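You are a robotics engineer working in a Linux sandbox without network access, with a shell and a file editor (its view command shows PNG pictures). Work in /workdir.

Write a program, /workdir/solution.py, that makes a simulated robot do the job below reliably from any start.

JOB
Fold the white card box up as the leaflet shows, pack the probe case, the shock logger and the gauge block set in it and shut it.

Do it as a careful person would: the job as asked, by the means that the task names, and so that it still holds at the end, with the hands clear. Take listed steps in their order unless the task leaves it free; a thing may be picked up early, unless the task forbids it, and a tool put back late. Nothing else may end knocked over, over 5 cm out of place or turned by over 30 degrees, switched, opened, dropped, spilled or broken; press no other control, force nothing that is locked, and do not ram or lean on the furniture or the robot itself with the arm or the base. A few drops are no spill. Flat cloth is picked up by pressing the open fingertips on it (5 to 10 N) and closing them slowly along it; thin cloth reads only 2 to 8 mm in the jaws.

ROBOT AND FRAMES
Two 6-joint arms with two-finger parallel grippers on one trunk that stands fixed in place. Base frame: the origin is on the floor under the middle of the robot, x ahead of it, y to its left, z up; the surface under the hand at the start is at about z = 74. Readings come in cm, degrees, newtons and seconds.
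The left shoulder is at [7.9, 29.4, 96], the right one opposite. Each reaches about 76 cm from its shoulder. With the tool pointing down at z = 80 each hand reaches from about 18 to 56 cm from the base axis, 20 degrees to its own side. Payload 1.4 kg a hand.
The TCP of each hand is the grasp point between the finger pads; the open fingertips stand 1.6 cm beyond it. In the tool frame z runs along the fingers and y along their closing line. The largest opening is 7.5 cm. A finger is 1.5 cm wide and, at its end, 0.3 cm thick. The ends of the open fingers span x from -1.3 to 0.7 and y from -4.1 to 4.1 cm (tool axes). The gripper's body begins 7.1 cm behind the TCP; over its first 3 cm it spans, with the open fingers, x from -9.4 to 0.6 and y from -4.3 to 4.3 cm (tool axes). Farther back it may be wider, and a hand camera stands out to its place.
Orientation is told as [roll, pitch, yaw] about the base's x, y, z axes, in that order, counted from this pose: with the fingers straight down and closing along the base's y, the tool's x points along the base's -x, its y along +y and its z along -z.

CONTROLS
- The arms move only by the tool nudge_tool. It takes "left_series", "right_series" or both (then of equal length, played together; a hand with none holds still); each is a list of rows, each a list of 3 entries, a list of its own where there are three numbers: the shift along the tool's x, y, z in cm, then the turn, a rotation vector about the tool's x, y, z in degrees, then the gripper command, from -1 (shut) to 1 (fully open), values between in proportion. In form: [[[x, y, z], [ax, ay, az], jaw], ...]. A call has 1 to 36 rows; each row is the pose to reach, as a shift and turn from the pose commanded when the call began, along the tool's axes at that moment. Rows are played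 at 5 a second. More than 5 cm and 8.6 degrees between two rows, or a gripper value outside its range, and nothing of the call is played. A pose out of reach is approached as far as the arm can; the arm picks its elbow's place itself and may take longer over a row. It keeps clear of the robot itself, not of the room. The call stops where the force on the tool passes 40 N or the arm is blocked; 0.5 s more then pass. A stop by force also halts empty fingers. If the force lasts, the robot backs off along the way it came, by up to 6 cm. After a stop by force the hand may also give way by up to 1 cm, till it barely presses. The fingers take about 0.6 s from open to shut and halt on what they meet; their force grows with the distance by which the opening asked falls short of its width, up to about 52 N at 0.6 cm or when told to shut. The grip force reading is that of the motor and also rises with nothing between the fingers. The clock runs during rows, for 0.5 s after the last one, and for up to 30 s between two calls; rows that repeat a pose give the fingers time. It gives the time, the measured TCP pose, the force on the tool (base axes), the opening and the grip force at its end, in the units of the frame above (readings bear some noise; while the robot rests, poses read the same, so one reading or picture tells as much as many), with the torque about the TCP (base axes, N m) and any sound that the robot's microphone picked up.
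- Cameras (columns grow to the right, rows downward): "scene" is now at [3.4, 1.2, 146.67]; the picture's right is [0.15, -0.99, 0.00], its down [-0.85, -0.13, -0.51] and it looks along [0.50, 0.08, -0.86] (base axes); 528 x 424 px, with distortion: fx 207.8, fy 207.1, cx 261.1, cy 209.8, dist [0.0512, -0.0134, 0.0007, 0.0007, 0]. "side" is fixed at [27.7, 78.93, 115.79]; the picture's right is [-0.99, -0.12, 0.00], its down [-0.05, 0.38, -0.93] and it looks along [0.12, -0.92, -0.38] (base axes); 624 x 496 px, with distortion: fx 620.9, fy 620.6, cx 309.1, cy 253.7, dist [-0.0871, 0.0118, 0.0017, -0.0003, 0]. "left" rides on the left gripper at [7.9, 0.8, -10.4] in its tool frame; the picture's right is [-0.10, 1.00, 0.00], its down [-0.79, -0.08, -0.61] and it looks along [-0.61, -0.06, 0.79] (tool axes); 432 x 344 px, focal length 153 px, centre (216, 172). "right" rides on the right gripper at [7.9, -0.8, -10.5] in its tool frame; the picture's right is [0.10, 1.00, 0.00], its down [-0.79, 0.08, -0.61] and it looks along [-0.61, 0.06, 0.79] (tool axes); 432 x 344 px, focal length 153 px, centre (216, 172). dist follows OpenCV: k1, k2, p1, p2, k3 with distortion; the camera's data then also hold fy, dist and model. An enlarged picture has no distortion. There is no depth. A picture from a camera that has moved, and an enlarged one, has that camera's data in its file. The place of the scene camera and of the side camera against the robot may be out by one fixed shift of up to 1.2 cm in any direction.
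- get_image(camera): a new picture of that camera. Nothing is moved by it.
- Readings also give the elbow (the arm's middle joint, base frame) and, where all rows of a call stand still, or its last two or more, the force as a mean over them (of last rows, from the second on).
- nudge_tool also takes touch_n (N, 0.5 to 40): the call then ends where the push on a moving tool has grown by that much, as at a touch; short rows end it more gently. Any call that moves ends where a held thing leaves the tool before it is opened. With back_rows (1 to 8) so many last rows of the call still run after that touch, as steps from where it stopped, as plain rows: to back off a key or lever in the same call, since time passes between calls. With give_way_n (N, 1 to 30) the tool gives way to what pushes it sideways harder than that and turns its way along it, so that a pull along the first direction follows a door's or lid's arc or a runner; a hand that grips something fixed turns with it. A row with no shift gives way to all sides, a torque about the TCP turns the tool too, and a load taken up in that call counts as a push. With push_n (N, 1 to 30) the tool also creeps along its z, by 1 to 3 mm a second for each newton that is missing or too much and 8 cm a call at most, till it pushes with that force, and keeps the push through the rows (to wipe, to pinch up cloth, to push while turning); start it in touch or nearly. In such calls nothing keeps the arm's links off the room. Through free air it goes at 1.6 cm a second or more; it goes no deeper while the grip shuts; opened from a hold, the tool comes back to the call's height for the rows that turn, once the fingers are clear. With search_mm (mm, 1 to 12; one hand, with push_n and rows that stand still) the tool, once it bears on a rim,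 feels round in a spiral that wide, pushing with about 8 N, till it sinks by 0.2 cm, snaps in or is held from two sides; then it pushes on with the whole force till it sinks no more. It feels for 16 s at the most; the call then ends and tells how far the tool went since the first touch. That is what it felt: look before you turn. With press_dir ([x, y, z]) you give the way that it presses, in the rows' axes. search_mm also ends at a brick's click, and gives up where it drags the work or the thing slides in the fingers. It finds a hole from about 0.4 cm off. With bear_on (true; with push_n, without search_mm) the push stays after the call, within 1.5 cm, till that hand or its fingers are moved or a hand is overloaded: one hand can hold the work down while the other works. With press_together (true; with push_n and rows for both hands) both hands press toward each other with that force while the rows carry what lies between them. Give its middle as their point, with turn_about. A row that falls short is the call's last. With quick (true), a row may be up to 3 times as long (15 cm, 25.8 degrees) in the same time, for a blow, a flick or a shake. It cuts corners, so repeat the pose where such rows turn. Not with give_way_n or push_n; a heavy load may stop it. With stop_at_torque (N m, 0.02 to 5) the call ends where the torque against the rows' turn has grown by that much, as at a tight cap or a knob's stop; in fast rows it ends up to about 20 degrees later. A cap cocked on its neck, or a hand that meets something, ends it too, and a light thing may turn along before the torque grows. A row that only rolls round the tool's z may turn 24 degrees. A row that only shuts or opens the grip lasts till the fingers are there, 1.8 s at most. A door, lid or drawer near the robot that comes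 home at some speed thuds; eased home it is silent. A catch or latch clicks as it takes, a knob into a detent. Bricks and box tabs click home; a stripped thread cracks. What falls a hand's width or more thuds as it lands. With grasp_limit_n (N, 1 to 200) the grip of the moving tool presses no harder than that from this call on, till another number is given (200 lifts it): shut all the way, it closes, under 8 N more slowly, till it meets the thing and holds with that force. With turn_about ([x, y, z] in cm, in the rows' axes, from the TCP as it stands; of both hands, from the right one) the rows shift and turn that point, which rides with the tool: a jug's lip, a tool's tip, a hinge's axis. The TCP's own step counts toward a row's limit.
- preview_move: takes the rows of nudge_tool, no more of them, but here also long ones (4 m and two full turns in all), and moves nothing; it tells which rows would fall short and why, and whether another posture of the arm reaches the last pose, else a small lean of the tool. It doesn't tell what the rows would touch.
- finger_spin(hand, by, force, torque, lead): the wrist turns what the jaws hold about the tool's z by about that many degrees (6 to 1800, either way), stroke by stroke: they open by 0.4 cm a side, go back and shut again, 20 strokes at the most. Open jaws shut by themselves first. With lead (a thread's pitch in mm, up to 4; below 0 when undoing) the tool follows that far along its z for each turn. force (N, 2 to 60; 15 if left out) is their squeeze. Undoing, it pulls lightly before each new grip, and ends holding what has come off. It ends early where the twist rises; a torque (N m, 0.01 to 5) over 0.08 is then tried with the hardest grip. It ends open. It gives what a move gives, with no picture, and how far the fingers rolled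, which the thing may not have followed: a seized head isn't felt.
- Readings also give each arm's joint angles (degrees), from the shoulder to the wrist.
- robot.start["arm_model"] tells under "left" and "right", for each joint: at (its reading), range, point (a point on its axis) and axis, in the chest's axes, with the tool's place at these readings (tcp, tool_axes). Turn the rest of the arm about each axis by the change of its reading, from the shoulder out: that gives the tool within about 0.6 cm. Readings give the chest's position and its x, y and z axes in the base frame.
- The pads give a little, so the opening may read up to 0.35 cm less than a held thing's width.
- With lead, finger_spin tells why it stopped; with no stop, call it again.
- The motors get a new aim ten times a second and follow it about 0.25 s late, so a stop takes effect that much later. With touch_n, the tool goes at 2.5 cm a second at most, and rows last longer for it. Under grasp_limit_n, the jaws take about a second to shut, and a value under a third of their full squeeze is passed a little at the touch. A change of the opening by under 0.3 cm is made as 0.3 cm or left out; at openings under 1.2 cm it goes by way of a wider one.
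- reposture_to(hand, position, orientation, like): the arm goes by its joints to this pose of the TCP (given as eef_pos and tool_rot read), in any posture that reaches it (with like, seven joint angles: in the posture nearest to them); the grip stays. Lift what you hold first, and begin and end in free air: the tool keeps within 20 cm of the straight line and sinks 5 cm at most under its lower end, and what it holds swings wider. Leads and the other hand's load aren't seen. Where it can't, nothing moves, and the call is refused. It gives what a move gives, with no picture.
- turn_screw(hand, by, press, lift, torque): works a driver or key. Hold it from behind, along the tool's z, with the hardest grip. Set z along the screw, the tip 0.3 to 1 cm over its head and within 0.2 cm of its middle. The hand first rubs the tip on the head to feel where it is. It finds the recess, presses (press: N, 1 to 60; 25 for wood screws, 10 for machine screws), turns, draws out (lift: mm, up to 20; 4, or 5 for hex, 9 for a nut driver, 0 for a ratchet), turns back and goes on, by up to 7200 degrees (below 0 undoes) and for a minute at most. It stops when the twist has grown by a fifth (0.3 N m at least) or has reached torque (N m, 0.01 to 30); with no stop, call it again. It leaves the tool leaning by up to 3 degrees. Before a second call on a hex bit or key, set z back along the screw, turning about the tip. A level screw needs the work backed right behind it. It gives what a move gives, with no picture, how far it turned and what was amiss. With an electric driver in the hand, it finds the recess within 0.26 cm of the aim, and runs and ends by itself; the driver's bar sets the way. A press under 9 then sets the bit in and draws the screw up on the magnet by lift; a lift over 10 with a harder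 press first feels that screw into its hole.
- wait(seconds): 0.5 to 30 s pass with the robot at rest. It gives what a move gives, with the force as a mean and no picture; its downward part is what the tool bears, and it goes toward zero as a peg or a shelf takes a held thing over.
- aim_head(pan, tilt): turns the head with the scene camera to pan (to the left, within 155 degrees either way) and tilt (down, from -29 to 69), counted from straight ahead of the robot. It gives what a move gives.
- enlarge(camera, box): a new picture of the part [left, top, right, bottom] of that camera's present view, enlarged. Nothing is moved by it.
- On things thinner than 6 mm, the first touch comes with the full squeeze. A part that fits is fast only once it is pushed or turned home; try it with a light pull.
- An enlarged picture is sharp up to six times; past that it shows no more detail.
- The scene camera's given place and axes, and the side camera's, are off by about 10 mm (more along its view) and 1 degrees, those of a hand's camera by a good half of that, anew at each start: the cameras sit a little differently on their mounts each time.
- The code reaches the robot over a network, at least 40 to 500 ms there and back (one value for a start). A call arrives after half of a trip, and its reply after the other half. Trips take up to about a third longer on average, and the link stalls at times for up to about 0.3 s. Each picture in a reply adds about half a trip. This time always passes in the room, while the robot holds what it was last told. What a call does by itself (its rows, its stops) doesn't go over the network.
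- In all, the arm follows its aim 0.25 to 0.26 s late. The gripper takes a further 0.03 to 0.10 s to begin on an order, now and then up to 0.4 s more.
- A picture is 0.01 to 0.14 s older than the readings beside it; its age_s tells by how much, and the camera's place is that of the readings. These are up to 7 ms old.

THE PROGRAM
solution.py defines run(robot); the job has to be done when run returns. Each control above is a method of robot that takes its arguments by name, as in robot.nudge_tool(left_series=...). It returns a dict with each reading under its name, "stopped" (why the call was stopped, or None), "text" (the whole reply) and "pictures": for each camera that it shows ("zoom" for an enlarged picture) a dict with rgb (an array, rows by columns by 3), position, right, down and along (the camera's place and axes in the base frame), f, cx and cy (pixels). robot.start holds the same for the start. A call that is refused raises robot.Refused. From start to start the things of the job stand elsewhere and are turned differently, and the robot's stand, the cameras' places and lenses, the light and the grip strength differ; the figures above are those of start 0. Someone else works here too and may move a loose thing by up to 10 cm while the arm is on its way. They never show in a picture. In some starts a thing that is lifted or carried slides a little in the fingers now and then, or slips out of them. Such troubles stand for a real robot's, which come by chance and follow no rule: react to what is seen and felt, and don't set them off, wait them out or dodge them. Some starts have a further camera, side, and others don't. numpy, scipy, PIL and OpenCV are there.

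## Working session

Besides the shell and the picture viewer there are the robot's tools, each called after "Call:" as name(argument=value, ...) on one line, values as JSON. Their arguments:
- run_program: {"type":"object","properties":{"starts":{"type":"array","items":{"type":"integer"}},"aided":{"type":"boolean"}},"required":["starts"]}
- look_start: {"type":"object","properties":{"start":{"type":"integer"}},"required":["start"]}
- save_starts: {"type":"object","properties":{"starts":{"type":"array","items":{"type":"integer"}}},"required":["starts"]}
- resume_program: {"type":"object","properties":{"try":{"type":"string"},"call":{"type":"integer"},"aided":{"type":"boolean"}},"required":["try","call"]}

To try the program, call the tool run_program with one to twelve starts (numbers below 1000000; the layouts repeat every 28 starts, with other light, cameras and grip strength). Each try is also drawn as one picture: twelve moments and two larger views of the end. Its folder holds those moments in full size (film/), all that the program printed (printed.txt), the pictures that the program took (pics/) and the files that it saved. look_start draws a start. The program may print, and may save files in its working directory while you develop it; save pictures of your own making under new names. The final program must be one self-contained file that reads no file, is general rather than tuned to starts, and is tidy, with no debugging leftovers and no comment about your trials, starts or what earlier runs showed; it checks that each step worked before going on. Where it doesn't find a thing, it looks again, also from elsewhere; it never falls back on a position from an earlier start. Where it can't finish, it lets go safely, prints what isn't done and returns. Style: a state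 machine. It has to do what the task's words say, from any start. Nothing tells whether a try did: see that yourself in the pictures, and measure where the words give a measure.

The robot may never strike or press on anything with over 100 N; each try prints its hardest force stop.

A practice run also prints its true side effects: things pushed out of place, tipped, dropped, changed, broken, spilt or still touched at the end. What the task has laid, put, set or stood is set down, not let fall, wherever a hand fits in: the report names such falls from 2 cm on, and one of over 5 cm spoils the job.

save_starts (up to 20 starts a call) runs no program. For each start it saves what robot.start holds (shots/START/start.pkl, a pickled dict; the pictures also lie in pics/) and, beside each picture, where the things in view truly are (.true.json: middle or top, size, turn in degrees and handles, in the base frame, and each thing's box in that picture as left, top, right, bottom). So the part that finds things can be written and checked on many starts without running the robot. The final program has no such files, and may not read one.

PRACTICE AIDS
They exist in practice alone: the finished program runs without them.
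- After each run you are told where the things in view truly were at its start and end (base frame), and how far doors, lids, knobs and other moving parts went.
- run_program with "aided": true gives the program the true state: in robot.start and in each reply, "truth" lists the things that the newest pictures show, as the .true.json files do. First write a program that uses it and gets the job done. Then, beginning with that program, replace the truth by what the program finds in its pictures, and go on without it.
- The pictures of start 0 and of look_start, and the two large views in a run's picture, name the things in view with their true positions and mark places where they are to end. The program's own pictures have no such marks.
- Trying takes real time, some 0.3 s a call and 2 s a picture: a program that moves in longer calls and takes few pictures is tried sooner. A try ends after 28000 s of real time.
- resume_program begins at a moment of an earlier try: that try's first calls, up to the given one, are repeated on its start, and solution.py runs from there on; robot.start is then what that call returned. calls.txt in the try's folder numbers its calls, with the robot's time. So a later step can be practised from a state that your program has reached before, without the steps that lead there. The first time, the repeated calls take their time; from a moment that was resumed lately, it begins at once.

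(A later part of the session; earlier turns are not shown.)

```bash
cd /workdir; cat src/a_geom.py src/b_blank.py src/c_vision.py
```

```text
import copy
import re

import cv2
import numpy as np
from scipy.optimize import least_squares
from scipy.spatial.transform import Rotation

UP = np.array([0.0, 0.0, 1.0])
TOOL_DOWN = np.diag([-1.0, 1.0, -1.0])
TABLE = 74.0
TIP = np.array([0.0, 0.0, 1.6])
OPEN = 7.5


class Trouble(Exception):
    """A step did not work."""


# ---------------------------------------------------------------- geometry

def vec(*values):
    return np.array(values, float)


def unit(v):
    v = np.asarray(v, float)
    return v / np.linalg.norm(v)


def sind(a):
    return np.sin(np.radians(a))


def cosd(a):
    return np.cos(np.radians(a))


def wrap(a):
    return (a + 180.0) % 360.0 - 180.0


def rot(axis, degrees):
    x, y, z = unit(axis)
    k = np.array([[0, -z, y], [z, 0, -x], [-y, x, 0]])
    return np.eye(3) + sind(degrees) * k + (1 - cosd(degrees)) * k @ k


def rotvec(matrix):
    return Rotation.from_matrix(matrix).as_rotvec(degrees=True)


def rigid(turn=None, shift=(0, 0, 0)):
    pose = np.eye(4)
    if turn is not None:
        pose[:3, :3] = turn
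    pose[:3, 3] = shift
    return pose


def turn_about(point, axis, degrees):
    turn = rot(axis, degrees)
    return rigid(turn, np.asarray(point, float) - turn @ point)


def inverse(pose):
    return rigid(pose[:3, :3].T, -pose[:3, :3].T @ pose[:3, 3])


def apply(pose, points):
    return np.asarray(points, float) @ pose[:3, :3].T + pose[:3, 3]


def planar(x, y, z, yaw):
    return rigid(rot(UP, yaw), (x, y, z))


def raised(pose, height):
    return rigid(None, height * UP) @ pose


def heading(azimuth):
    return vec(cosd(azimuth), sind(azimuth), 0)


def azimuth_of(way):
    return np.degrees(np.arctan2(way[1], way[0]))


def aim(tip, z, x, point=TIP):
    """Tool pose with `point` at `tip`, the fingers along z and the camera toward x."""
    z = unit(z)
    x = unit(np.asarray(x, float) - z * (z @ x))
    turn = np.array([x, np.cross(z, x), z]).T
    return rigid(turn, np.asarray(tip, float) - turn @ point)


def leaning(tip, azimuth, lean, camera):
    """Tool pose whose body leans toward `azimuth`, with its camera toward the azimuth `camera`."""
    turn = rot(heading(azimuth + 90), lean)
    return aim(tip, turn @ -UP, turn @ heading(camera))


def blend(a, b, share):
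    turn = Rotation.from_rotvec(share * rotvec(a[:3, :3].T @ b[:3, :3]), degrees=True)
    return rigid(a[:3, :3] @ turn.as_matrix(), a[:3, 3] + share * (b[:3, 3] - a[:3, 3]))


def gap(a, b):
    """Distance (cm) and angle (degrees) between two poses."""
    return np.linalg.norm(a[:3, 3] - b[:3, 3]), np.linalg.norm(rotvec(a[:3, :3].T @ b[:3, :3]))


def from_reading(position, rpy):
    return rigid(Rotation.from_euler("xyz", rpy, degrees=True).as_matrix() @ TOOL_DOWN, position)


class Chain:
    """Kinematics of one arm, from the model that the robot gives."""

    JOINTS = [0, 1, 3, 4, 5, 6]

    def __init__(self, model, chest):
        self.zero = np.array(model["at"])[self.JOINTS]
        self.limits = np.array(model["range"])[self.JOINTS]
        self.points = apply(chest, np.array(model["point"])[self.JOINTS])
        self.axes = np.array([chest[:3, :3] @ unit(model["axis"][j]) for j in self.JOINTS])
        u, _, v = np.linalg.svd(np.array(model["tool_axes"]).T)
        self.tool = chest @ rigid(u @ v, model["tcp"])

    def forward(self, q):
        """Tool pose, and a point and the direction of each joint's axis."""
        pose, points, axes = np.eye(4), [], []
        for point, axis, angle in zip(self.points, self.axes, q - self.zero):
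            points.append(apply(pose, point))
            axes.append(pose[:3, :3] @ axis)
            pose = pose @ turn_about(point, axis, angle)
        return pose @ self.tool, np.array(points), np.array(axes)

    def solve(self, goal, q, limited=True):
        """Joint angles for a tool pose, and by how much (cm) they miss it."""
        q = np.array(q, float)
        for _ in range(40):
            pose, points, axes = self.forward(q)
            error = np.r_[goal[:3, 3] - pose[:3, 3],
                          20 * np.radians(rotvec(goal[:3, :3] @ pose[:3, :3].T))]
            if error @ error < 1e-4:
                break
            jac = np.vstack([np.cross(axes, pose[:3, 3] - points).T, 20 * axes.T])
            step = np.degrees(jac.T @ np.linalg.solve(jac @ jac.T + 0.5 * np.eye(6), error))
            moved = q + step * min(1.0, 25 / np.abs(step).max())
            moved = np.clip(moved, *self.limits.T) if limited else moved
            if np.abs(moved - q).max() < 1e-3:
                break
            q = moved
        return q, np.linalg.norm(error)


    def posture(self, goal, q):
        """Like solve, but also tried from the middle of the wrist's range."""
        found = self.solve(goal, q)
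        if found[1] < 0.2:
            return found
        return min(found, self.solve(goal, np.r_[self.zero[:3], 45, 90, 0]), key=lambda result: result[1])

# ---------------------------------------------------------------- the card blank
# Box frame: origin under the floor's middle, x toward the front wall, z up.

CARD = 0.3
FLOOR_X, FLOOR_Y = 8.16, 9.15
WALL = 4.9
EAR_X = 7.82
TOP_X, INNER_X, INNER_END = 13.07, 13.76, 18.3
LID_X, FLAP_X, FLAP_END = -13.06, -28.35, -32.4
WING_Y, WING_END = 8.73, 12.8


def rectangle(x0, x1, y0, y1):
    return [(x0, y0), (x1, y0), (x1, y1), (x0, y1)]


def mirrored(half):
    return half + [(x, -y) for x, y in reversed(half)]


def blank_panels():
    """name: (parent, a point on its crease, the way it extends from there, convex outlines)."""
    tab = [(INNER_END - 0.1, 3.3), (18.6, 3.5), (18.6, 6.5), (INNER_END - 0.1, 6.7)]
    panels = {
        "floor": (None, (0, 0), (1, 0), [rectangle(-FLOOR_X, FLOOR_X, -FLOOR_Y, FLOOR_Y)]),
        "front": ("floor", (FLOOR_X, 0), (1, 0), [rectangle(FLOOR_X, TOP_X, -FLOOR_Y, FLOOR_Y)]),
        "top": ("front", (TOP_X, 0), (1, 0), [rectangle(TOP_X, INNER_X, -8.7, 8.7)]),
        "inner": ("top", (INNER_X, 0), (1, 0),
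                  [mirrored([(INNER_X, 8.7), (INNER_END, 8.5)]), tab, [(x, -y) for x, y in tab]]),
        "back": ("floor", (-FLOOR_X, 0), (-1, 0), [rectangle(LID_X, -FLOOR_X, -FLOOR_Y, FLOOR_Y)]),
        "lid": ("back", (LID_X, 0), (-1, 0), [rectangle(FLAP_X, LID_X, -WING_Y, WING_Y)]),
        "flap": ("lid", (FLAP_X, 0), (-1, 0), [mirrored([(FLAP_X, 8.15), (FLAP_END, 7.0)])]),
    }
    rim = FLOOR_Y + WALL
    sided = {
        "side": ("floor", (0, FLOOR_Y), (0, 1), rectangle(-EAR_X, EAR_X, FLOOR_Y, rim)),
        "front ear": ("side", (EAR_X, 0), (1, 0),
                      [(EAR_X, 9.38), (13.7, 9.38), (13.7, 12.72), (11.6, 13.82), (EAR_X, 13.82)]),
        "back ear": ("side", (-EAR_X, 0), (-1, 0),
                     [(-EAR_X, 9.38), (-13.38, 9.38), (-13.38, 12.78), (-11.35, 13.82), (-EAR_X, 13.82)]),
        "wing": ("lid", (0, WING_Y), (0, 1),
                 [(-13.6, WING_Y), (-13.82, 9.54), (-14.35, 10.36), (-15.25, 11.17), (-16.45, 11.99),
                  (-18.0, WING_END), (-26.0, WING_END), (-27.6, WING_Y)]),
    }
    for mark, s in (("+", 1), ("-", -1)):
        for name, (parent, (px, py), (dx, dy), outline) in sided.items():
            parent += mark if parent == "side" else ""
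            panels[name + mark] = (parent, (px, s * py), (dx, s * dy), [[(x, s * y) for x, y in outline]])
    return panels


PANELS = blank_panels()
HINGES = [name for name in PANELS if name != "floor"]
SLOTS = [rectangle(7.22, 7.68, 3.2, 6.8), rectangle(7.22, 7.68, -6.8, -3.2)]


def crease(name):
    """A point on a panel's crease and the axis about which it rises, on the flat blank."""
    _, (px, py), (dx, dy), _ = PANELS[name]
    return vec(px, py, CARD / 2), vec(dy, -dx, 0)


def lineage(name):
    return [] if name == "floor" else [name] + lineage(PANELS[name][0])


def riders(name):
    return [n for n in HINGES if name in lineage(n)]


def panel_poses(angles):
    """Where each panel of the flat blank has gone in the box frame, for these crease angles."""
    poses = {"floor": np.eye(4)}
    for name in HINGES:
        poses[name] = poses[PANELS[name][0]] @ turn_about(*crease(name), angles[name])
    return poses


class Piece:
    """A convex slab of a panel, as half spaces; its cut faces are dark, its creases white."""

    def __init__(self, panel, outline):
        corners = np.array(outline, float)
        following = np.roll(corners, -1, axis=0)
        if np.sum(corners[:, 0] * following[:, 1] - corners[:, 1] * following[:, 0]) < 0:
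            corners = corners[::-1]
            following = np.roll(corners, -1, axis=0)
        self.panel, self.corners, self.following = panel, corners, following
        along = following - corners
        outward = np.c_[along[:, 1], -along[:, 0]] / np.linalg.norm(along, axis=1)[:, None]
        self.normals = np.vstack([np.c_[outward, np.zeros(len(corners))], UP, -UP])
        self.offsets = np.r_[np.sum(outward * corners, axis=1), CARD, 0.0]
        joints = [n for n in HINGES if panel in (n, PANELS[n][0])]
        folded = [any(np.abs((np.array([a, b]) - PANELS[n][1]) @ PANELS[n][2]).max() < 0.02 for n in joints)
                  for a, b in zip(corners, following)]
        self.white = np.r_[folded, True, True].astype(bool)


PIECES = [Piece(name, outline) for name, (_, _, _, outlines) in PANELS.items() for outline in outlines]
SLOT_PIECES = [Piece("floor", outline) for outline in SLOTS]


def edge_samples(spacing):
    """Points along all outlines on the flat blank: panel, point, direction of the edge."""
    names, points, ways = [], [], []
    for piece in PIECES + SLOT_PIECES:
        for a, b in zip(piece.corners, piece.following):
            count = int(np.linalg.norm(b - a) / spacing)
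            for share in (np.arange(count) + 0.5) / max(count, 1):
                names.append(piece.panel)
                points.append(np.r_[a + share * (b - a), CARD])
                ways.append(np.r_[unit(b - a), 0.0])
    return np.array(names), np.array(points), np.array(ways)


# Tones as in View.tone, against white card that faces up.
WOOD_TONE, CUT_TONE = (-0.38, -0.8), (-0.8, -0.8)


def face_tones(piece, pose):
    """Faces darken as they turn from the lamps, and the outer ones take on the table's colour."""
    rise = piece.normals @ pose[2, :3]
    tones = np.c_[np.interp(rise, (-1, 0, 0.4, 0.85), (-1.2, -0.57, -0.42, 0)), np.interp(rise, (-1, 0, 0.8), (-0.8, -0.15, 0))]
    tones[-1] += np.interp(rise[-1], (-1, 0, 0.6), (0, 1, 0)) * vec(-0.25, -0.3)
    tones[~piece.white] = CUT_TONE
    return tones


def cast(poses, origin, rays):
    """Depth at which each ray meets the card (inf if it does not) and the tone to be seen there."""
    depth, tone = np.full(len(rays), np.inf), np.tile(np.float32(WOOD_TONE), (len(rays), 1))
    rays = rays.astype(np.float32)
    for piece in PIECES:
        pose = poses[piece.panel]
        start = apply(inverse(pose), origin)
        slope = (piece.normals @ pose[:3, :3].T).astype(np.float32) @ rays.T
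        slope[slope == 0] = 1e-9
        reach = (piece.offsets - piece.normals @ start).astype(np.float32)[:, None] / slope
        entering = np.where(slope < 0, reach, -np.inf)
        enter = entering.max(axis=0)
        hit = np.flatnonzero((enter < np.where(slope > 0, reach, np.inf).min(axis=0))
                             & (enter > 0) & (enter < depth))
        depth[hit] = enter[hit]
        tone[hit] = face_tones(piece, pose)[entering[:, hit].argmax(axis=0)]
        if piece.panel == "floor":
            spot = start + enter[hit, None] * (rays[hit] @ pose[:3, :3])
            for slot in SLOT_PIECES:
                tone[hit[np.all(spot @ slot.normals[:-2].T < slot.offsets[:-2], axis=1)]] = CUT_TONE
    return depth, tone

# ---------------------------------------------------------------- pictures

class View:
    """One pinhole picture. `tone` holds the logarithms of its brightness and its blueness."""

    def __init__(self, picture):
        self.rgb = np.asarray(picture["rgb"]).astype(np.float32)
        self.f, self.centre = picture["f"], vec(picture["cx"], picture["cy"]) - 0.5
        u, _, v = np.linalg.svd(np.array([picture["right"], picture["down"], picture["along"]]).T)
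        self.reported = rigid(u @ v, picture["position"])
        smooth = cv2.GaussianBlur(self.rgb, (0, 0), 0.5)
        self.light = smooth.mean(axis=2)
        self.tone = np.dstack([np.log(self.light + 8), 2.5 * np.log((smooth[..., 2] + 8) / (smooth[..., 0] + 8))])
        self.usable = np.zeros(self.light.shape, np.uint8)
        self.usable[3:-3, 3:-3] = 1
        self.panels = list(PANELS)

    def project(self, camera, points):
        """Pixels and depths of points given in the frame that `camera` is given in."""
        local = (np.asarray(points, float) - camera[:3, 3]) @ camera[:3, :3]
        depth = np.maximum(local[..., 2], 1e-3)
        return self.centre + self.f * local[..., :2] / depth[..., None], local[..., 2]

    def rays(self, camera, pixels):
        flat = (np.asarray(pixels, float) - self.centre) / self.f
        return np.concatenate([flat, np.ones(flat.shape[:-1] + (1,))], axis=-1) @ camera[:3, :3].T

    def hide(self, camera, hull):
        """Mark the picture of a convex body as unusable."""
        pixels, depth = self.project(camera, hull)
        if np.all(depth > 0.5):
            outline = cv2.convexHull(np.clip(pixels, -4000, 4000).round().astype(np.int32))
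            cv2.fillConvexPoly(self.usable, outline, 0)
            cv2.polylines(self.usable, [outline], True, 0, 5)

    @staticmethod
    def sample(image, pixels):
        pixels = pixels.astype(np.float32)
        return cv2.remap(image, pixels[..., 0], pixels[..., 1], cv2.INTER_LINEAR, borderValue=0)


def hand_hulls(opening):
    """Convex bodies (tool frame) that cover the fingers and the gripper's body."""
    half = max(4.5, opening / 2 + 2.7)
    hulls = [np.array([(x, y, z) for x, z in ((-0.5, -5.6), (-9.6, -4.2), (-9.6, -9), (-1.5, -9))
                       for y in (-half, half)])]
    for s in (1, -1):
        sections = ((0.7, 1.7, 0.35), (-0.6, 1.7, 0.35), (0.7, -5.6, 2.5), (-9.4, -4.2, 1.0), (-6, -5.6, 2.5))
        hulls.append(np.array([(x, s * (opening / 2 + t), z) for x, z, thick in sections for t in (0, thick)]))
    return hulls


WRIST_HULLS = [np.array([(x, y, z) for x in xs for y in (-half, half) for z in zs])
               for xs, half, zs in (((-8, 0), 4, (-9, -24)), ((0, 10), 2, (-10.5, -14)))]


class Edges:
    """The card's outlines as one picture should show them, matched across each edge."""

    STEP = 2 / 3
    HALF = 6
    SAMPLES = edge_samples(0.55)

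    def __init__(self, view, camera, angles, reach, only):
        chosen = np.isin(self.SAMPLES[0], only)
        names, points, ways = (a[chosen] for a in self.SAMPLES)
        poses = panel_poses(angles)
        for name in set(names):
            own, pose = names == name, poses[name]
            points[own, 2] = CARD * (apply(inverse(pose), camera[:3, 3])[2] > CARD / 2)
            points[own], ways[own] = apply(pose, points[own]), ways[own] @ pose[:3, :3].T
        pixels, depth = view.project(camera, points)
        along = view.project(camera, points + 0.1 * ways)[0] - pixels
        length = np.linalg.norm(along, axis=1)
        normals = np.c_[along[:, 1], -along[:, 0]] / np.maximum(length, 1e-9)[:, None]
        across = self.STEP * np.arange(-self.HALF, self.HALF + 1) + 0.02
        strips = pixels[:, None] + across[:, None] * normals[:, None]
        keep = np.flatnonzero((depth > 2) & (length > 0.12) & view.sample(view.usable, strips).all(axis=1))
        met, tone = cast(poses, camera[:3, 3], view.rays(camera, strips[keep]).reshape(-1, 3))
        met, tone = met.reshape(-1, len(across)), tone.reshape(-1, len(across), 2)
        contrast = np.linalg.norm(np.ptp(tone[:, self.HALF - 2:self.HALF + 3], axis=1), axis=1)
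        seen = (met[:, self.HALF] > depth[keep] - 0.5) & (contrast > 0.25)
        keep, pattern = keep[seen], tone[seen]
        self.names, self.points, self.pixels = names[keep], points[keep], pixels[keep]
        self.normals, self.depth = normals[keep], depth[keep]
        plain = (pattern[..., 0].max(axis=1) < -0.2) & ~np.all(pattern == np.float32(CUT_TONE), axis=2).any(axis=1)
        self.weights = np.minimum(1.0, length[keep] * 4) * np.where(plain, 0.4, 1.0)
        self.reach = int(reach / self.STEP)
        self.scores = np.zeros((len(keep), 2 * self.reach + 1), np.float32)
        if len(keep):
            self.polarity = 2 * (pattern[:, :3, 0].mean(axis=1) - pattern[:, -3:, 0].mean(axis=1))
            self.match(view, cv2.GaussianBlur(pattern, (7, 1), 1.2, borderType=cv2.BORDER_REPLICATE))

    def match(self, view, pattern):
        """Score from 0 to 1 of each edge point for each shift along its normal."""
        across = self.STEP * np.arange(-self.HALF - self.reach, self.HALF + self.reach + 1)
        strips = self.pixels[:, None] + across[:, None] * self.normals[:, None]
        along = self.normals[:, None, ::-1] * (1.5, -1.5)

        def windows(profiles):
            return np.lib.stride_tricks.sliding_window_view(profiles, pattern.shape[1], axis=1)

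        tone = windows(sum(view.sample(view.tone, strips + k * along) for k in (-1, 0, 1)) / 3)
        pattern = pattern - pattern.mean(axis=1, keepdims=True)
        energy = np.sum(pattern ** 2, axis=1)[:, None] + 1e-6
        total = energy.sum(axis=2)
        response = np.einsum("nsck,nkc->nsc", tone, pattern)
        likeness = response / np.sqrt(energy * pattern.shape[1]) / (tone.std(axis=3) + 0.012)
        self.response = response.sum(axis=2) / total
        self.weights = self.weights * np.clip(total[:, 0] / 1.2, 0.2, 1)
        self.scores = (np.clip(np.sum(likeness * energy, axis=2) / total, 0, 1) ** 2
                       * np.clip((self.response - 0.15) / 0.3, 0, 1)
                       * windows(view.sample(view.usable, strips)).all(axis=2))

    def best(self, spread):
        """The likeliest shift (pixels) of each point within about `spread`, and its score."""
        shifts = self.STEP * np.arange(-self.reach, self.reach + 1)
        rows = np.arange(len(self.scores))
        k = np.clip((self.scores * np.exp(-0.5 * (shifts / spread) ** 2)).argmax(axis=1), 2, len(shifts) - 3)
        k += np.argmax([self.response[rows, k + d] for d in (-1, 0, 1)], axis=0) - 1
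        a, b, c = (self.response[rows, k + d] for d in (-1, 0, 1))
        fine = np.clip(0.5 * (c - a) / np.maximum(2 * b - a - c, 1e-6), -1, 1)
        return shifts[k] + self.STEP * fine, self.scores[rows, k]

    def agreement(self):
        """Score of each point where the model has it."""
        return self.scores[:, self.reach - 1:self.reach + 2].max(axis=1)


class Estimate:
    """Kalman estimate of the box's place, its crease angles and the errors of the arms' joints."""

    BOX = np.arange(3)
    ANGLE = {name: 3 + i for i, name in enumerate(HINGES)}
    ERROR = {"left": np.arange(17, 23), "right": np.arange(23, 29)}
    BLOOM = 29
    JOINT_ERROR = vec(0.7, 1.0, 1.0, 2.5, 2.5, 2.5)

    def __init__(self):
        self.mean = np.zeros(30)
        self.cov = np.diag(np.r_[[0.1] * 3, [0.3] * 14, self.JOINT_ERROR, self.JOINT_ERROR, 0.3] ** 2)
        self.slack = np.zeros(3)
        self.random = np.random.default_rng(0)

    def box(self, mean=None):
        x, y, yaw = (self.mean if mean is None else mean)[self.BOX]
        return planar(x, y, TABLE, yaw)

    def angles(self, mean=None):
        return {name: (self.mean if mean is None else mean)[i] for name, i in self.ANGLE.items()}

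    def loosen(self, indices, spread):
        self.cov[indices, indices] += np.square(spread)

    def expect(self, name, angle, spread):
        i = self.ANGLE[name]
        self.mean[i], self.cov[i, :], self.cov[:, i] = angle, 0, 0
        self.cov[i, i] = spread ** 2

    def edges(self, view, mean, reach, only=None):
        camera = view.locate(mean[self.ERROR[view.source]])[0]
        return Edges(view, inverse(self.box(mean)) @ camera, self.angles(mean), reach, only or view.panels)

    def jacobian(self, view, mean, edges):
        """Pixels that each edge point moves along its normal for a unit of each unknown."""
        camera, twists = view.locate(mean[self.ERROR[view.source]])
        box, degree = self.box(mean), np.pi / 180
        points = apply(box, edges.points)
        flat = (edges.pixels - view.centre) / view.f
        pull = np.c_[edges.normals, -np.sum(edges.normals * flat, axis=1)] @ camera[:3, :3].T
        pull *= (view.f / edges.depth)[:, None]
        wrench = np.c_[pull, np.cross(points, pull)]
        jac = np.zeros((len(points), len(mean)))
        jac[:, :2] = pull[:, :2]
        jac[:, 2] = wrench @ twist(box[:3, 3], UP) * degree
        poses = panel_poses(self.angles(mean))
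        for name, i in self.ANGLE.items():
            point, axis = crease(name)
            pose = box @ poses[name]
            rides = np.isin(edges.names, riders(name))
            jac[rides, i] = wrench[rides] @ twist(apply(pose, point), pose[:3, :3] @ axis) * degree
        jac[:, self.ERROR[view.source]] = -wrench @ twists.T
        jac[:, self.BLOOM] = edges.polarity
        return jac

    def search(self, view, mean, cov, reach=24):
        """Coarse fit: draw states from the prior and keep narrowing on those that score best."""
        edges = self.edges(view, mean, reach)
        if len(edges.names) < 20:
            return mean
        values, vectors = np.linalg.eigh(cov)
        root = vectors * np.sqrt(np.maximum(values, 0))
        jac = self.jacobian(view, mean, edges) @ root / edges.STEP
        _, strength, ways = np.linalg.svd(jac, full_matrices=False)
        ways = ways[strength > 0.7 * np.sqrt(len(jac))]
        if not len(ways):
            return mean
        jac, rows = (jac @ ways.T).astype(np.float32), np.arange(len(jac))
        centre, shape = np.zeros(len(ways)), np.eye(len(ways))
        for blur in (5.0, 4.0, 3.0, 2.0, 1.5):
            scores = cv2.GaussianBlur(edges.scores, (31, 1), blur, borderType=cv2.BORDER_CONSTANT)
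            scores[:, [0, -1]] = 0
            draws = centre + self.random.standard_normal((800, len(ways))) @ shape.T
            index = np.clip(draws.astype(np.float32) @ jac.T + edges.reach + 0.5, 0, 2 * edges.reach)
            total = scores[rows, index.astype(int)] @ edges.weights - 0.25 * np.sum(draws ** 2, axis=1)
            elite = draws[np.argsort(-total)[:30]]
            centre = elite.mean(axis=0)
            shape = np.linalg.cholesky(0.9 * np.cov(elite.T).reshape(shape.shape) + 0.1 * shape @ shape.T)
        return mean + root @ ways.T @ centre

    def refine(self, view, mean, prior, cov, spreads=(6.0, 3.0, 1.5, 1.0)):
        """Robust least squares from `mean` on. Gives the state, its covariance and the last edges."""
        information = np.linalg.inv(cov)
        for spread in spreads:
            edges = self.edges(view, mean, 2 * spread + 2)
            if len(edges.names) < 20:
                return prior, cov, edges
            jac = self.jacobian(view, mean, edges)
            shifts, scores = edges.best(spread * 1.5)
            step = np.zeros(len(mean))
            for _ in range(5):
                weights = 0.5 * edges.weights * scores / (1 + ((shifts - jac @ step) / (0.6 * spread)) ** 2) ** 2
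                normal = information + jac.T @ (weights[:, None] * jac)
                step = np.linalg.solve(normal, jac.T @ (weights * shifts) + information @ (prior - mean))
            mean = mean + step
        return mean, np.linalg.inv(normal), edges

    def scan(self, view, mean, name, low, high):
        """The angle of one crease, between two bounds, at which its panels match the picture best."""
        trial, best = mean.copy(), (-np.inf, mean[self.ANGLE[name]])
        for angle in np.arange(low, high + 0.1, 3.0):
            trial[self.ANGLE[name]] = angle
            edges = self.edges(view, trial, 2, riders(name))
            best = max(best, (np.sum(edges.weights * (edges.agreement() - 0.3)), angle))
        return best[1]

    def widened(self, factor):
        cov = self.cov.copy()
        cov[self.BOX, self.BOX] += (factor * self.slack) ** 2
        return cov

    def place(self, view):
        """Fit the view's panels; where the box may have slid, try other places until one fits."""
        around = [(np.cos(a), np.sin(a)) for a in np.arange(8) * np.pi / 4]
        offsets = [(0, 0)] + [(r * x, r * y) for r in (2.5, 5.0) for x, y in around if self.slack[0] > 0.4]
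        best = (-np.inf, 0.0, self.mean)
        for offset in offsets:
            mean = self.mean.copy()
            mean[:2] += self.slack[:2] * offset
            mean, _, edges = self.refine(view, self.search(view, mean, self.widened(1)), self.mean, self.widened(3))
            share, amount = merit(edges)
            if share * amount > best[0]:
                best = (share * amount, share, mean)
            if best[1] > 0.8 and best[0] > 50:
                break
        return best[2]

    def fit(self, view, unknown):
        """The state that suits a picture and its covariance, the merit of the fit, and how far the arm would be off."""
        view.panels = [name for name in PANELS if not set(lineage(name)) & set(unknown)]
        mean = self.place(view)
        for name, bounds in unknown.items():
            mean[self.ANGLE[name]] = self.scan(view, mean, name, *bounds)
            self.expect(name, mean[self.ANGLE[name]], 6.0)
        view.panels = list(PANELS)
        mean, cov, edges = self.refine(view, mean, self.mean, self.widened(3), (4.0, 2.5, 1.5, 1.0)[-4 if unknown else -2:])
        own = np.r_[self.BOX, self.ERROR[view.source]]
        step = (mean - self.mean)[own]
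        return mean, cov, merit(edges)[0], step @ np.linalg.solve(self.widened(3)[np.ix_(own, own)], step)

    def update(self, view, unknown):
        """Take in a picture, if the blank can be fitted to it, if need be as one that was moved. Gives the merit."""
        mean, cov, share, surprise = self.fit(view, unknown)
        if (share < 0.82 or surprise > 10) and self.slack[0] < 1.5:
            slack, self.slack = self.slack, vec(1.5, 1.5, 4)
            moved = self.fit(view, unknown)
            self.slack = slack
            if moved[2] > max(0.65, share + (0.08 if surprise < 10 else -0.02)):
                mean, cov, share, _ = moved
        if share > 0.45:
            self.mean, self.cov, self.slack = mean, cov, np.zeros(3)
        return share


def twist(point, axis):
    """Motion of a unit turn (one radian) about an axis through a point."""
    return np.r_[np.cross(point, axis), axis]


def merit(edges):
    """Share of the expected edges that the picture bears out, and their amount."""
    found = np.sum(edges.weights * (edges.agreement() > 0.35))
    return found / (np.sum(edges.weights) + 5.0), found


def finger_apex(opening, s):
    """The corner of a fingertip (tool frame) that stands out in the hand's own camera."""
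    return vec(0.5, s * (opening / 2 + 0.12), 1.6)


def find_apex(view, mount, opening, s):
    """Pixel of the end of one dark finger against a lighter ground, or None."""
    apex = finger_apex(opening, s)
    (guess, behind), depth = view.project(mount, [apex, apex + vec(-0.5, s * 0.12, -1.0)])
    forward = unit(guess - behind)
    scale = view.f / depth[0]
    a, b = np.meshgrid(np.arange(-1.3, 1.3, 0.02), np.arange(-1.6, 1.4, 0.02))
    pixels = guess + scale * (b[..., None] * forward + a[..., None] * vec(forward[1], -forward[0]))
    patch = view.sample(view.light, pixels)
    dark, ground = np.percentile(patch[:25], 10), np.percentile(patch[-50:], 30)
    if ground < 1.6 * dark + 10:
        return None
    _, labels = cv2.connectedComponents((patch < (dark + ground) / 2 + 3).astype(np.uint8))
    sizes = np.bincount(labels[:10].ravel(), minlength=2)
    rows, columns = np.nonzero(labels == 1 + sizes[1:].argmax())
    if len(rows) < 300 or rows.max() > len(patch) - 5:
        return None
    end = rows >= rows.max() - 6
    return pixels[rows.max(), int(round(columns[end].mean()))]


def mount_shift(sightings):
    """Shift of a hand camera in the tool frame that brings the fingertips to where they are seen."""
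    rows, sides = [], []
    for view, mount, apex, pixel in sightings:
        ray = unit(view.rays(mount, pixel))
        rows.append(np.eye(3) - np.outer(ray, ray))
        sides.append(rows[-1] @ (apex - mount[:3, 3]))
    rows, sides = np.vstack(rows + [0.05 * np.eye(3)]), np.concatenate(sides + [np.zeros(3)])
    shift = np.linalg.lstsq(rows, sides, rcond=None)[0]
    return shift, np.abs(rows @ shift - sides)[:-3].max()
```

```bash
cd /workdir; cat src/c_world.py src/d_rig.py
```

```text
# ---------------------------------------------------------------- the table from above

GOODS = {"gauge block set": (7.0, 4.6, 1.9), "shock logger": (7.5, 4.2, 2.0), "probe case": (11.5, 3.4, 2.0)}


def goods_masks(rgb):
    """Where a picture shows the colour of each of the goods, once its colour cast is taken out."""
    pixels = rgb[::3, ::3].reshape(-1, 3) + 1
    pixels = pixels[(pixels.min(axis=1) > 90) & (pixels.max(axis=1) < 250)]
    white = np.ones(3, np.float32)
    if len(pixels) > 100:
        warmth = np.log(pixels[:, 0] / pixels[:, 2])
        grey = pixels[np.abs(warmth - np.percentile(warmth[warmth > -0.2], 15)) < 0.06]
        white = np.median(grey / grey[:, 1:2], axis=0).astype(np.float32)
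    hue, saturation, value = cv2.split(cv2.cvtColor(cv2.GaussianBlur(rgb, (0, 0), 0.6) / white, cv2.COLOR_RGB2HSV))
    strong = saturation * value > 16
    return {"gauge block set": strong & (np.abs(wrap(hue + 2)) < 14) & (saturation > 0.22),
            "shock logger": strong & (hue > 41) & (hue < 75) & (saturation > 0.22),
            "probe case": strong & (np.abs(hue - 220) < 22) & (saturation > 0.22)}


def disc(cells):
    return cv2.getStructuringElement(cv2.MORPH_ELLIPSE, (2 * cells + 1, 2 * cells + 1))


def depth_in(mask):
    return np.minimum(cv2.distanceTransform(mask.astype(np.uint8), cv2.DIST_L2, 5), 100)


def slab_corners(angles):
    """The corners of each convex piece of the card, in the box frame."""
    poses = panel_poses(angles)
    return [apply(poses[piece.panel], np.c_[piece.corners, np.full(len(piece.corners), CARD)]) for piece in PIECES]


class Plan:
    """A picture of the head camera redrawn on a grid of the table's plane, and sorted into wood and pale."""

    CELL = 0.4
    ORIGIN = vec(4.0, -76.0)
    SHAPE = (210, 340)

    def __init__(self, view):
        camera = view.reported
        self.view, self.eye = view, camera[:3, 3]
        self.offset = np.zeros(2)
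        grid = self.ORIGIN + self.CELL * np.stack(np.indices(self.SHAPE), axis=-1)
        pixels = view.project(camera, np.dstack([grid, np.full(self.SHAPE, TABLE)]))[0]
        self.rgb = view.sample(cv2.GaussianBlur(view.rgb, (0, 0), 0.8), pixels)
        self.seen = view.sample(view.usable, pixels) > 0
        r, g, b = self.rgb.transpose(2, 0, 1)
        warmth, hue = np.log((r + 3) / (b + 3)), (g - b) / np.maximum(r - b, 1)
        sample = self.seen & (np.abs(grid - (42, -15)) < (16, 40)).all(axis=2) & (r > 60)
        if sample.sum() < 500:
            raise Trouble("the table is not in view")
        sample &= warmth > np.percentile(warmth[sample], 85) - 0.15
        typical, bright = np.median(warmth[sample]), np.median(r[sample])
        self.wood = self.seen & (np.abs(warmth - typical - 0.06) < 0.24) & (hue > 0.3) & (r > 0.42 * bright)
        self.pale = self.seen & (warmth < typical - 0.2) & (warmth > typical - 0.7) & (r > 0.7 * bright)

    def cells(self, points):
        return (np.asarray(points)[..., :2] - self.ORIGIN) / self.CELL

    def shadow(self, box, angles):
        """Outlines (in cells) on the table's plane of what the card hides from the camera."""
        outlines = []
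        for corners in slab_corners(angles):
            ray = apply(box, corners) - self.eye
            outlines.append(self.cells(self.eye + ray * (TABLE - self.eye[2]) / ray[:, 2:]))
        return outlines

    @staticmethod
    def draw(outlines, shape):
        image = np.zeros(shape, np.uint8)
        for outline in outlines:
            cv2.fillConvexPoly(image, np.round(16 * outline[:, ::-1]).astype(np.int32), 1, shift=4)
        return image

    def find(self, angles, near):
        """The place (x, y, yaw), not too far from `near`, at which the blank's outline fits best, and a score up to 1."""
        half, best = 100, (-np.inf, None)
        evidence = np.pad(np.float32(0.5 * (self.pale * 1.0 + self.seen) - 1.5 * self.wood), half)
        close = np.linalg.norm(np.stack(np.indices(self.SHAPE), axis=-1) - self.cells(near), axis=2) < 26 / self.CELL
        for yaw in np.arange(20.0, 161.0, 3.0):
            box = planar(near[0], near[1], TABLE, yaw)
            inside = self.draw([cells - self.cells(near) + half for cells in self.shadow(box, angles)],
                               (2 * half + 1,) * 2)
            ring = cv2.dilate(inside, disc(4)) - inside
            pattern = (0.5 * inside / inside.sum() - 0.5 * ring / ring.sum()).astype(np.float32)
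            _, score, _, (j, i) = cv2.minMaxLoc(close * cv2.matchTemplate(evidence, pattern, cv2.TM_CCORR))
            if score > best[0]:
                best = (score, np.r_[self.ORIGIN + self.CELL * vec(i, j), yaw])
        return best[1], best[0]

    def chart(self, box, angles):
        """Measure for each cell how far it is from the tray, from other things and from the table's edge."""
        card = cv2.dilate(self.draw(self.shadow(box, angles), self.SHAPE), disc(2)) > 0
        wood = cv2.morphologyEx(self.wood.astype(np.uint8), cv2.MORPH_OPEN, disc(2))
        _, labels, stats, _ = cv2.connectedComponentsWithStats(wood | card)
        own = wood & (labels == 1 + stats[1:, cv2.CC_STAT_AREA].argmax())
        top = cv2.fillConvexPoly(np.zeros(self.SHAPE, np.uint8), cv2.convexHull(cv2.findNonZero(own)), 1)
        things = cv2.erode(top, disc(3)) & ~self.wood & ~card & self.seen
        things = cv2.morphologyEx(things, cv2.MORPH_OPEN, disc(2))
        _, labels = cv2.connectedComponents(things)
        coloured = np.any(list(goods_masks(self.rgb).values()), axis=0) & (things > 0)
        tray = np.isin(labels, np.flatnonzero(np.bincount(labels[coloured], minlength=1) > 40)).astype(np.uint8)
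        if tray.any():
            corners = cv2.boxPoints(cv2.minAreaRect(cv2.findNonZero(tray)))
            cv2.fillConvexPoly(tray, corners.round().astype(np.int32), 1)
        self.maps = {name: self.CELL * (depth_in(free) - depth_in(~free))
                     for name, free in (("tray", tray == 0), ("tall", (things == 0) | (tray > 0)), ("edge", top > 0))}

    def clearance(self, name, points):
        cells = self.cells(points[..., :2] + self.offset).round().astype(int)
        cells = np.clip(cells, 0, np.array(self.SHAPE) - 1)
        return self.maps[name][cells[..., 0], cells[..., 1]]


def sight_goods(view, camera, name):
    """Place (x, y, azimuth) of one of the goods lying flat, from the outline of its colour; or None."""
    mask = cv2.morphologyEx(goods_masks(view.rgb)[name].astype(np.uint8) & view.usable, cv2.MORPH_CLOSE, disc(3))
    count, labels, stats, _ = cv2.connectedComponentsWithStats(cv2.morphologyEx(mask, cv2.MORPH_OPEN, disc(1)))
    size = np.array(GOODS[name])
    corners = (np.array(list(np.ndindex(2, 2, 2))) - (0.5, 0.5, 0)) * size
    ways = np.array([heading(azimuth)[:2] for azimuth in range(0, 360, 10)])
    free = cv2.erode(view.usable, disc(3))
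    for label in 1 + np.argsort(-stats[1:, cv2.CC_STAT_AREA])[:3]:
        hull = cv2.convexHull(cv2.findNonZero((labels == label).astype(np.uint8)))[:, 0]
        rays = view.rays(camera, hull)
        if rays[:, 2].max() > -0.1:
            continue
        top = camera[:3, 3] + rays * (TABLE + CARD + size[2] - camera[2, 3]) / rays[:, 2:]
        centre, sides, turn = cv2.minAreaRect(top[:, :2].astype(np.float32))
        farthest = hull[(hull @ ways.T).argmax(axis=0)]
        open_ways = free[farthest[:, 1], farthest[:, 0]] > 0
        scale = view.f / np.linalg.norm(top.mean(axis=0) - camera[:3, 3])

        def misfit(place):
            pixels = view.project(camera, apply(planar(place[0], place[1], TABLE + CARD, place[2]), corners))[0]
            beyond = ((pixels @ ways.T).max(axis=0) - np.sum(farthest * ways, axis=1) - 0.5) / scale
            return np.where(open_ways, beyond, np.minimum(beyond, 0))

        fit = least_squares(misfit, [*centre, turn + 90 * (sides[1] > sides[0])], loss="soft_l1", f_scale=0.15)
        if open_ways.mean() > 0.6 and np.abs(fit.fun).mean() < 0.45:
            return fit.x
    return None


# ---------------------------------------------------------------- the robot

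HANDS = ("left", "right")
OTHER = {"left": "right", "right": "left"}
PARKED = {"left": (22, 46, 100), "right": (18, -54, 100)}
GIVE = vec(0.75, 0.75, 0.72, 4.0, 4.0, 4.0)  # degrees that each soft joint yields to 1 N m


class Lost(Trouble):
    """The box is not where it was."""


class Arm:
    """What is known of one arm: its kinematics, its last command and its camera's mount."""

    def __init__(self, name, start):
        self.name = name
        chest = rigid(np.array(start["chest axes"]).T, start["chest position"])
        self.chain = Chain(start["arm_model"][name], chest)
        self.mount_shift = np.zeros(3)
        self.note(start)
        self.command, self.asked = self.pose, self.opening
        self.seen_at = self.q

    def note(self, reply):
        self.pose = from_reading(reply[self.name + "_eef_pos"], reply[self.name + "_tool_rot"])
        rough = np.array(reply[self.name + "_joint angles"])[Chain.JOINTS]
        self.q = self.chain.solve(self.pose, rough, limited=False)[0]
        self.opening = reply[self.name + "_gripper_width"]
        self.grip = reply[self.name + "_finger_force"]
        self.force = np.array(reply.get(self.name + "_mean force", reply[self.name + "_wrist_force"]))


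class Rig:
    """Moves the hands in the box's frame and keeps the estimate up to date from their cameras."""

    def __init__(self, robot):
        self.robot = robot
        self.arms = {hand: Arm(hand, robot.start) for hand in HANDS}
        self.estimate = Estimate()
        self.plan = None
        self.clicks = 0

    def call(self, control, **arguments):
        try:
            reply = getattr(self.robot, control)(**arguments)
        except self.robot.Refused as refusal:
            raise Trouble("the robot refused: %s" % refusal) from refusal
        if "left_eef_pos" in reply:
            for arm in self.arms.values():
                arm.note(reply)
        self.clicks += sum(sounds.count("click") for sounds in re.findall(r"heard:(.*)", reply["text"]))
        return reply

    def wait(self, seconds):
        self.call("wait", seconds=seconds)

    def box(self):
        return self.estimate.box()

    def angle(self, name):
        return self.estimate.angles()[name]

    def error(self, hand):
        return self.estimate.mean[Estimate.ERROR[hand]]

    def tool(self, hand):
        """True pose of a tool in the base frame."""
        arm = self.arms[hand]
        return arm.chain.forward(arm.q + self.error(hand))[0]

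    def local(self, hand):
        return inverse(self.box()) @ self.tool(hand)

    def bearing(self, hand, point):
        """Azimuth and distance from a point to an arm's base, in the box frame."""
        way = apply(inverse(self.box()), self.arms[hand].chain.points[0]) - point
        return azimuth_of(way), np.hypot(way[0], way[1])

    # -- seeing

    def hand_view(self, hand, picture):
        arm, other, view = self.arms[hand], self.arms[OTHER[hand]], View(picture)
        view.source = hand
        view.mount = rigid(None, arm.mount_shift) @ inverse(arm.pose) @ view.reported
        view.camera = self.tool(hand) @ view.mount
        for hull in hand_hulls(arm.opening):
            view.hide(view.mount, hull)
        for hull in hand_hulls(other.opening) + WRIST_HULLS:
            view.hide(view.camera, apply(self.tool(other.name), hull))
        q = arm.q

        def locate(error):
            tool, points, axes = arm.chain.forward(q + error)
            return tool @ view.mount, np.radians([twist(p, a) for p, a in zip(points, axes)])

        view.locate = locate
        return view

    def picture(self, hand):
        return self.hand_view(hand, self.call("get_image", camera=hand)["pictures"][hand])

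    def overview(self):
        """The whole work place through the head camera, with both arms out of the way."""
        self.park(*HANDS)
        self.call("aim_head", pan=-5, tilt=58)
        view = View(self.call("get_image", camera="scene")["pictures"]["scene"])
        pixels = view.project(view.reported, [(x, y, TABLE) for x in (18, 72) for y in (-58, 42)])[0]
        pixels = np.clip(pixels, 0, view.light.shape[::-1]).astype(int)
        box = [*pixels.min(axis=0).tolist(), *pixels.max(axis=0).tolist()]
        return View(self.call("enlarge", camera="scene", box=box)["pictures"]["zoom"])

    def calibrate(self, hand):
        """Find where a hand's camera sits from the fingertips in its own picture."""
        arm, sightings = self.arms[hand], []
        view = self.hand_view(hand, self.call("enlarge", camera=hand, box=[136, 96, 296, 224])["pictures"]["zoom"])
        for s in (1, -1):
            pixel = find_apex(view, view.mount, arm.opening, s)
            if pixel is None:
                return False
            sightings.append((view, view.mount, finger_apex(arm.opening, s), pixel))
        shift, misfit = mount_shift(sightings)
        if misfit < 0.08:
            arm.mount_shift = arm.mount_shift + shift
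        return misfit < 0.08

    def fresh_view(self, hand):
        """A new picture; the errors of the joints may have changed with the way that they went since the last."""
        arm, view = self.arms[hand], self.picture(hand)
        travel = np.abs(arm.q - arm.seen_at).max()
        self.estimate.loosen(Estimate.ERROR[hand], Estimate.JOINT_ERROR * min(0.3, 0.08 + travel / 200))
        arm.seen_at = arm.q
        goods = np.any(list(goods_masks(view.rgb).values()), axis=0).astype(np.uint8)
        view.usable &= 1 - cv2.dilate(cv2.morphologyEx(goods, cv2.MORPH_OPEN, disc(2)), disc(2))
        return view

    def glance(self, hand, unknown=None):
        """Fit the blank to a new picture. `unknown` gives bounds for creases that may be anywhere."""
        return self.estimate.update(self.fresh_view(hand), unknown or {})

    def tell(self, hand, shapes):
        """Take up that one of several rough sets of crease angles which a new picture bears out; in doubt the first."""
        view, fits = self.fresh_view(hand), []
        for shape in shapes:
            estimate = copy.deepcopy(self.estimate)
            for name, angle in shape.items():
                estimate.expect(name, angle, 7)
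            fits.append((estimate.update(view, {}), estimate))
        share, self.estimate = max(fits, key=lambda fit: fit[0] + 0.1 * (fit is fits[0]))
        DBG("tell %s" % np.round([fit[0] for fit in fits], 2))
        if share < 0.35:
            raise Lost("the box is not where it was")

    def look(self, hand, unknown=None):
        """Like glance, but the blank has to be found."""
        if self.glance(hand, unknown) < 0.35:
            raise Lost("the box is not where it was")

    def disturb(self, shift, turn):
        """The box may have slid by about so much, and what stands of it may have given a little."""
        self.estimate.slack = np.hypot(self.estimate.slack, [shift, shift, turn])
        self.estimate.loosen([i for name, i in Estimate.ANGLE.items() if abs(self.angle(name)) > 5], 1.5)

    # -- moving

    def order(self, hand, pose, force=None, point=TIP):
        """The pose to command for a true pose (base frame) at which `point` pushes with `force`.

        At the end of its reach the hand leans a little."""
        arm, tip = self.arms[hand], apply(pose, TIP)
        for lean in (0, 4, -4, 8, -8, 14, -14):
            q, miss = arm.chain.posture(turn_about(tip, np.cross(UP, arm.chain.points[0] - tip), lean) @ pose, arm.q)
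            if miss < 0.5:
                break
        else:
            raise Trouble("the %s hand cannot reach %s" % (hand, tip.round()))
        pose, points, axes = arm.chain.forward(q)
        if force is not None:
            q = q + GIVE * (np.cross(axes, apply(pose, point) - points) @ force) / 100
        return arm.chain.forward(np.clip(q - self.error(hand), *arm.chain.limits.T))[0]

    def play(self, rows, carrying=False, **options):
        """Play rows of (commanded pose, opening) for one or both hands. True if all were reached.

        A stop also takes the push from a hand that holds the work, so that is taken up again. So are
        the rows, if it was only card that slipped from between the fingers."""
        idle, whole = [hand for hand in HANDS if hand not in rows], True
        for _ in range(12):
            count = max(len(series) for series in rows.values())
            rows = {hand: series + series[-1:] * (count - len(series)) for hand, series in rows.items()}
            arguments = {}
            for hand, series in rows.items():
                back = inverse(self.arms[hand].command)
                arguments[hand + "_series"] = [
                    [(back @ pose)[:3, 3].tolist(), rotvec((back @ pose)[:3, :3]).tolist(),
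                     float(np.clip(2 * opening / OPEN - 1, -1, 1))] for pose, opening in series[:36]]
            reply = self.call("nudge_tool", **arguments, **options)
            halt = re.search(r"stopped in row (\d+)", reply["text"])
            done = int(halt.group(1)) if halt else min(count, 36)
            for hand, series in rows.items():
                self.arms[hand].command, self.arms[hand].asked = series[min(done, count) - 1]
            wanted = {hand: [(arm.command, arm.asked)] for hand, arm in self.arms.items()}
            fell_short = [hand for hand in HANDS if hand + " hand out of reach" in reply["text"]]
            for hand in HANDS if reply["stopped"] else fell_short:
                self.arms[hand].command = self.arms[hand].pose
            if fell_short or reply["stopped"] and (carrying or "left the tool" not in reply["text"]):
                if not (whole and idle and reply["stopped"]):
                    return False
                rows, whole = {hand: self.rows(hand, wanted[hand], 4.0) for hand in idle}, False
            elif reply["stopped"]:
                rows = {hand: self.rows(hand, wanted[hand] + rows.get(hand, [])[done:], 4.0) for hand in HANDS}
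            elif done < count:
                rows = {hand: series[done:] for hand, series in rows.items()}
            else:
                return whole
        return False

    def rows(self, hand, waypoints, step):
        """Short rows along straight lines through (commanded pose, opening) waypoints."""
        arm, series = self.arms[hand], []
        last, width = arm.command, arm.asked
        for pose, opening in waypoints:
            opening = width if opening is None else opening
            distance, angle = gap(last, pose)
            count = int(max(1, np.ceil(distance / step), np.ceil(angle / min(8.0, 4 * step))))
            series += [(blend(last, pose, k / count), width + (opening - width) * k / count)
                       for k in range(1, count + 1)]
            last, width = pose, opening
        return series

    def move(self, hand, stops, step=3.0, **options):
        """Move through stops of (true pose in the box frame, opening[, force, point that pushes])."""
        return self.move_both({hand: stops}, step, **options)

    def move_both(self, stops, step=3.0, **options):
        box, rows = self.box(), {}
        for hand, series in stops.items():
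            waypoints = [(self.order(hand, box @ pose, *([box[:3, :3] @ load[0], *load[1:]] if load else [])), opening)
                         for pose, opening, *load in series]
            rows[hand] = self.rows(hand, waypoints, step)
        return self.play(rows, **options)

    def journey(self, hand, goal, opening, height, aside=(0, 0, 0)):
        """Rows up to a height, across and down to a pose (base frame), the wrist turning as its joints can."""
        arm, goal = self.arms[hand], self.order(hand, goal)
        start, end = (raised(pose, max(0.0, TABLE + height - apply(pose, TIP)[2]))
                      for pose in (rigid(None, aside) @ arm.pose, goal))
        if gap(start, end)[0] < 6 and gap(start, end)[1] < 30:
            return self.rows(hand, [(goal, opening)], 3.0)
        first = arm.chain.posture(start, arm.q)[0]
        last = arm.chain.posture(end, first)[0]
        waypoints = []
        for share in np.linspace(0, 1, 2 + int(np.abs(last - first).max() / 25)):
            q = first + share * (last - first)
            pose = rigid(arm.chain.forward(q)[0][:3, :3], start[:3, 3] + share * (end - start)[:3, 3])
            q = np.clip(arm.chain.solve(pose, q)[0], *(arm.chain.limits + (2, -2)).T)
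            waypoints.append((arm.chain.forward(q)[0], opening if share else None))
        return self.rows(hand, waypoints + [(goal, opening)], 4.0)

    def travel(self, hand, pose, opening, height=11.0):
        """Go through free air to a pose in the box frame, and come to rest there."""
        if not self.play({hand: self.journey(hand, self.box() @ pose, opening, height)}, grasp_limit_n=200):
            raise Trouble("the %s hand was held up on its way" % hand)
        self.trim(hand)

    def park(self, *hands):
        """Take lifted hands away from each other and out to their sides."""
        goals = {hand: aim(PARKED[hand], -UP, (-1, 0, 0)) for hand in hands}
        rows = {hand: self.journey(hand, goal, OPEN, 13.0, (0, 7 * np.sign(goal[1, 3]), 0))
                for hand, goal in goals.items() if gap(self.tool(hand), goal)[0] > 4}
        if rows and not self.play(rows, grasp_limit_n=200):
            raise Trouble("a hand was held up on its way back")

    def let_go(self, hand, opening=None, height=8.0):
        """Take the load off a hand, open it and lift it."""
        pose, opening = self.local(hand), opening or self.arms[hand].opening
        self.move(hand, [(pose, opening)] * 3 + [(raised(pose, height), opening)], 2.0, grasp_limit_n=200)

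    def trim(self, hand):
        """In free air the arm rests close to its command: take that for the command."""
        arm = self.arms[hand]
        lag = arm.chain.solve(arm.command, arm.q, limited=False)[0] - arm.q
        arm.command = arm.chain.forward(arm.q + np.clip(lag, -0.2, 0.2))[0]

    def reaches(self, hand, poses, margin=4.0):
        """Whether an arm can take these poses (base frame) with its joints off their ends."""
        chain, q = self.arms[hand].chain, self.arms[hand].q
        for pose in poses:
            q, miss = chain.posture(pose, q)
            if miss > 0.2 or np.abs(q[:, None] - chain.limits).min() < margin or q[2] < 20:
                return False
        return True
```

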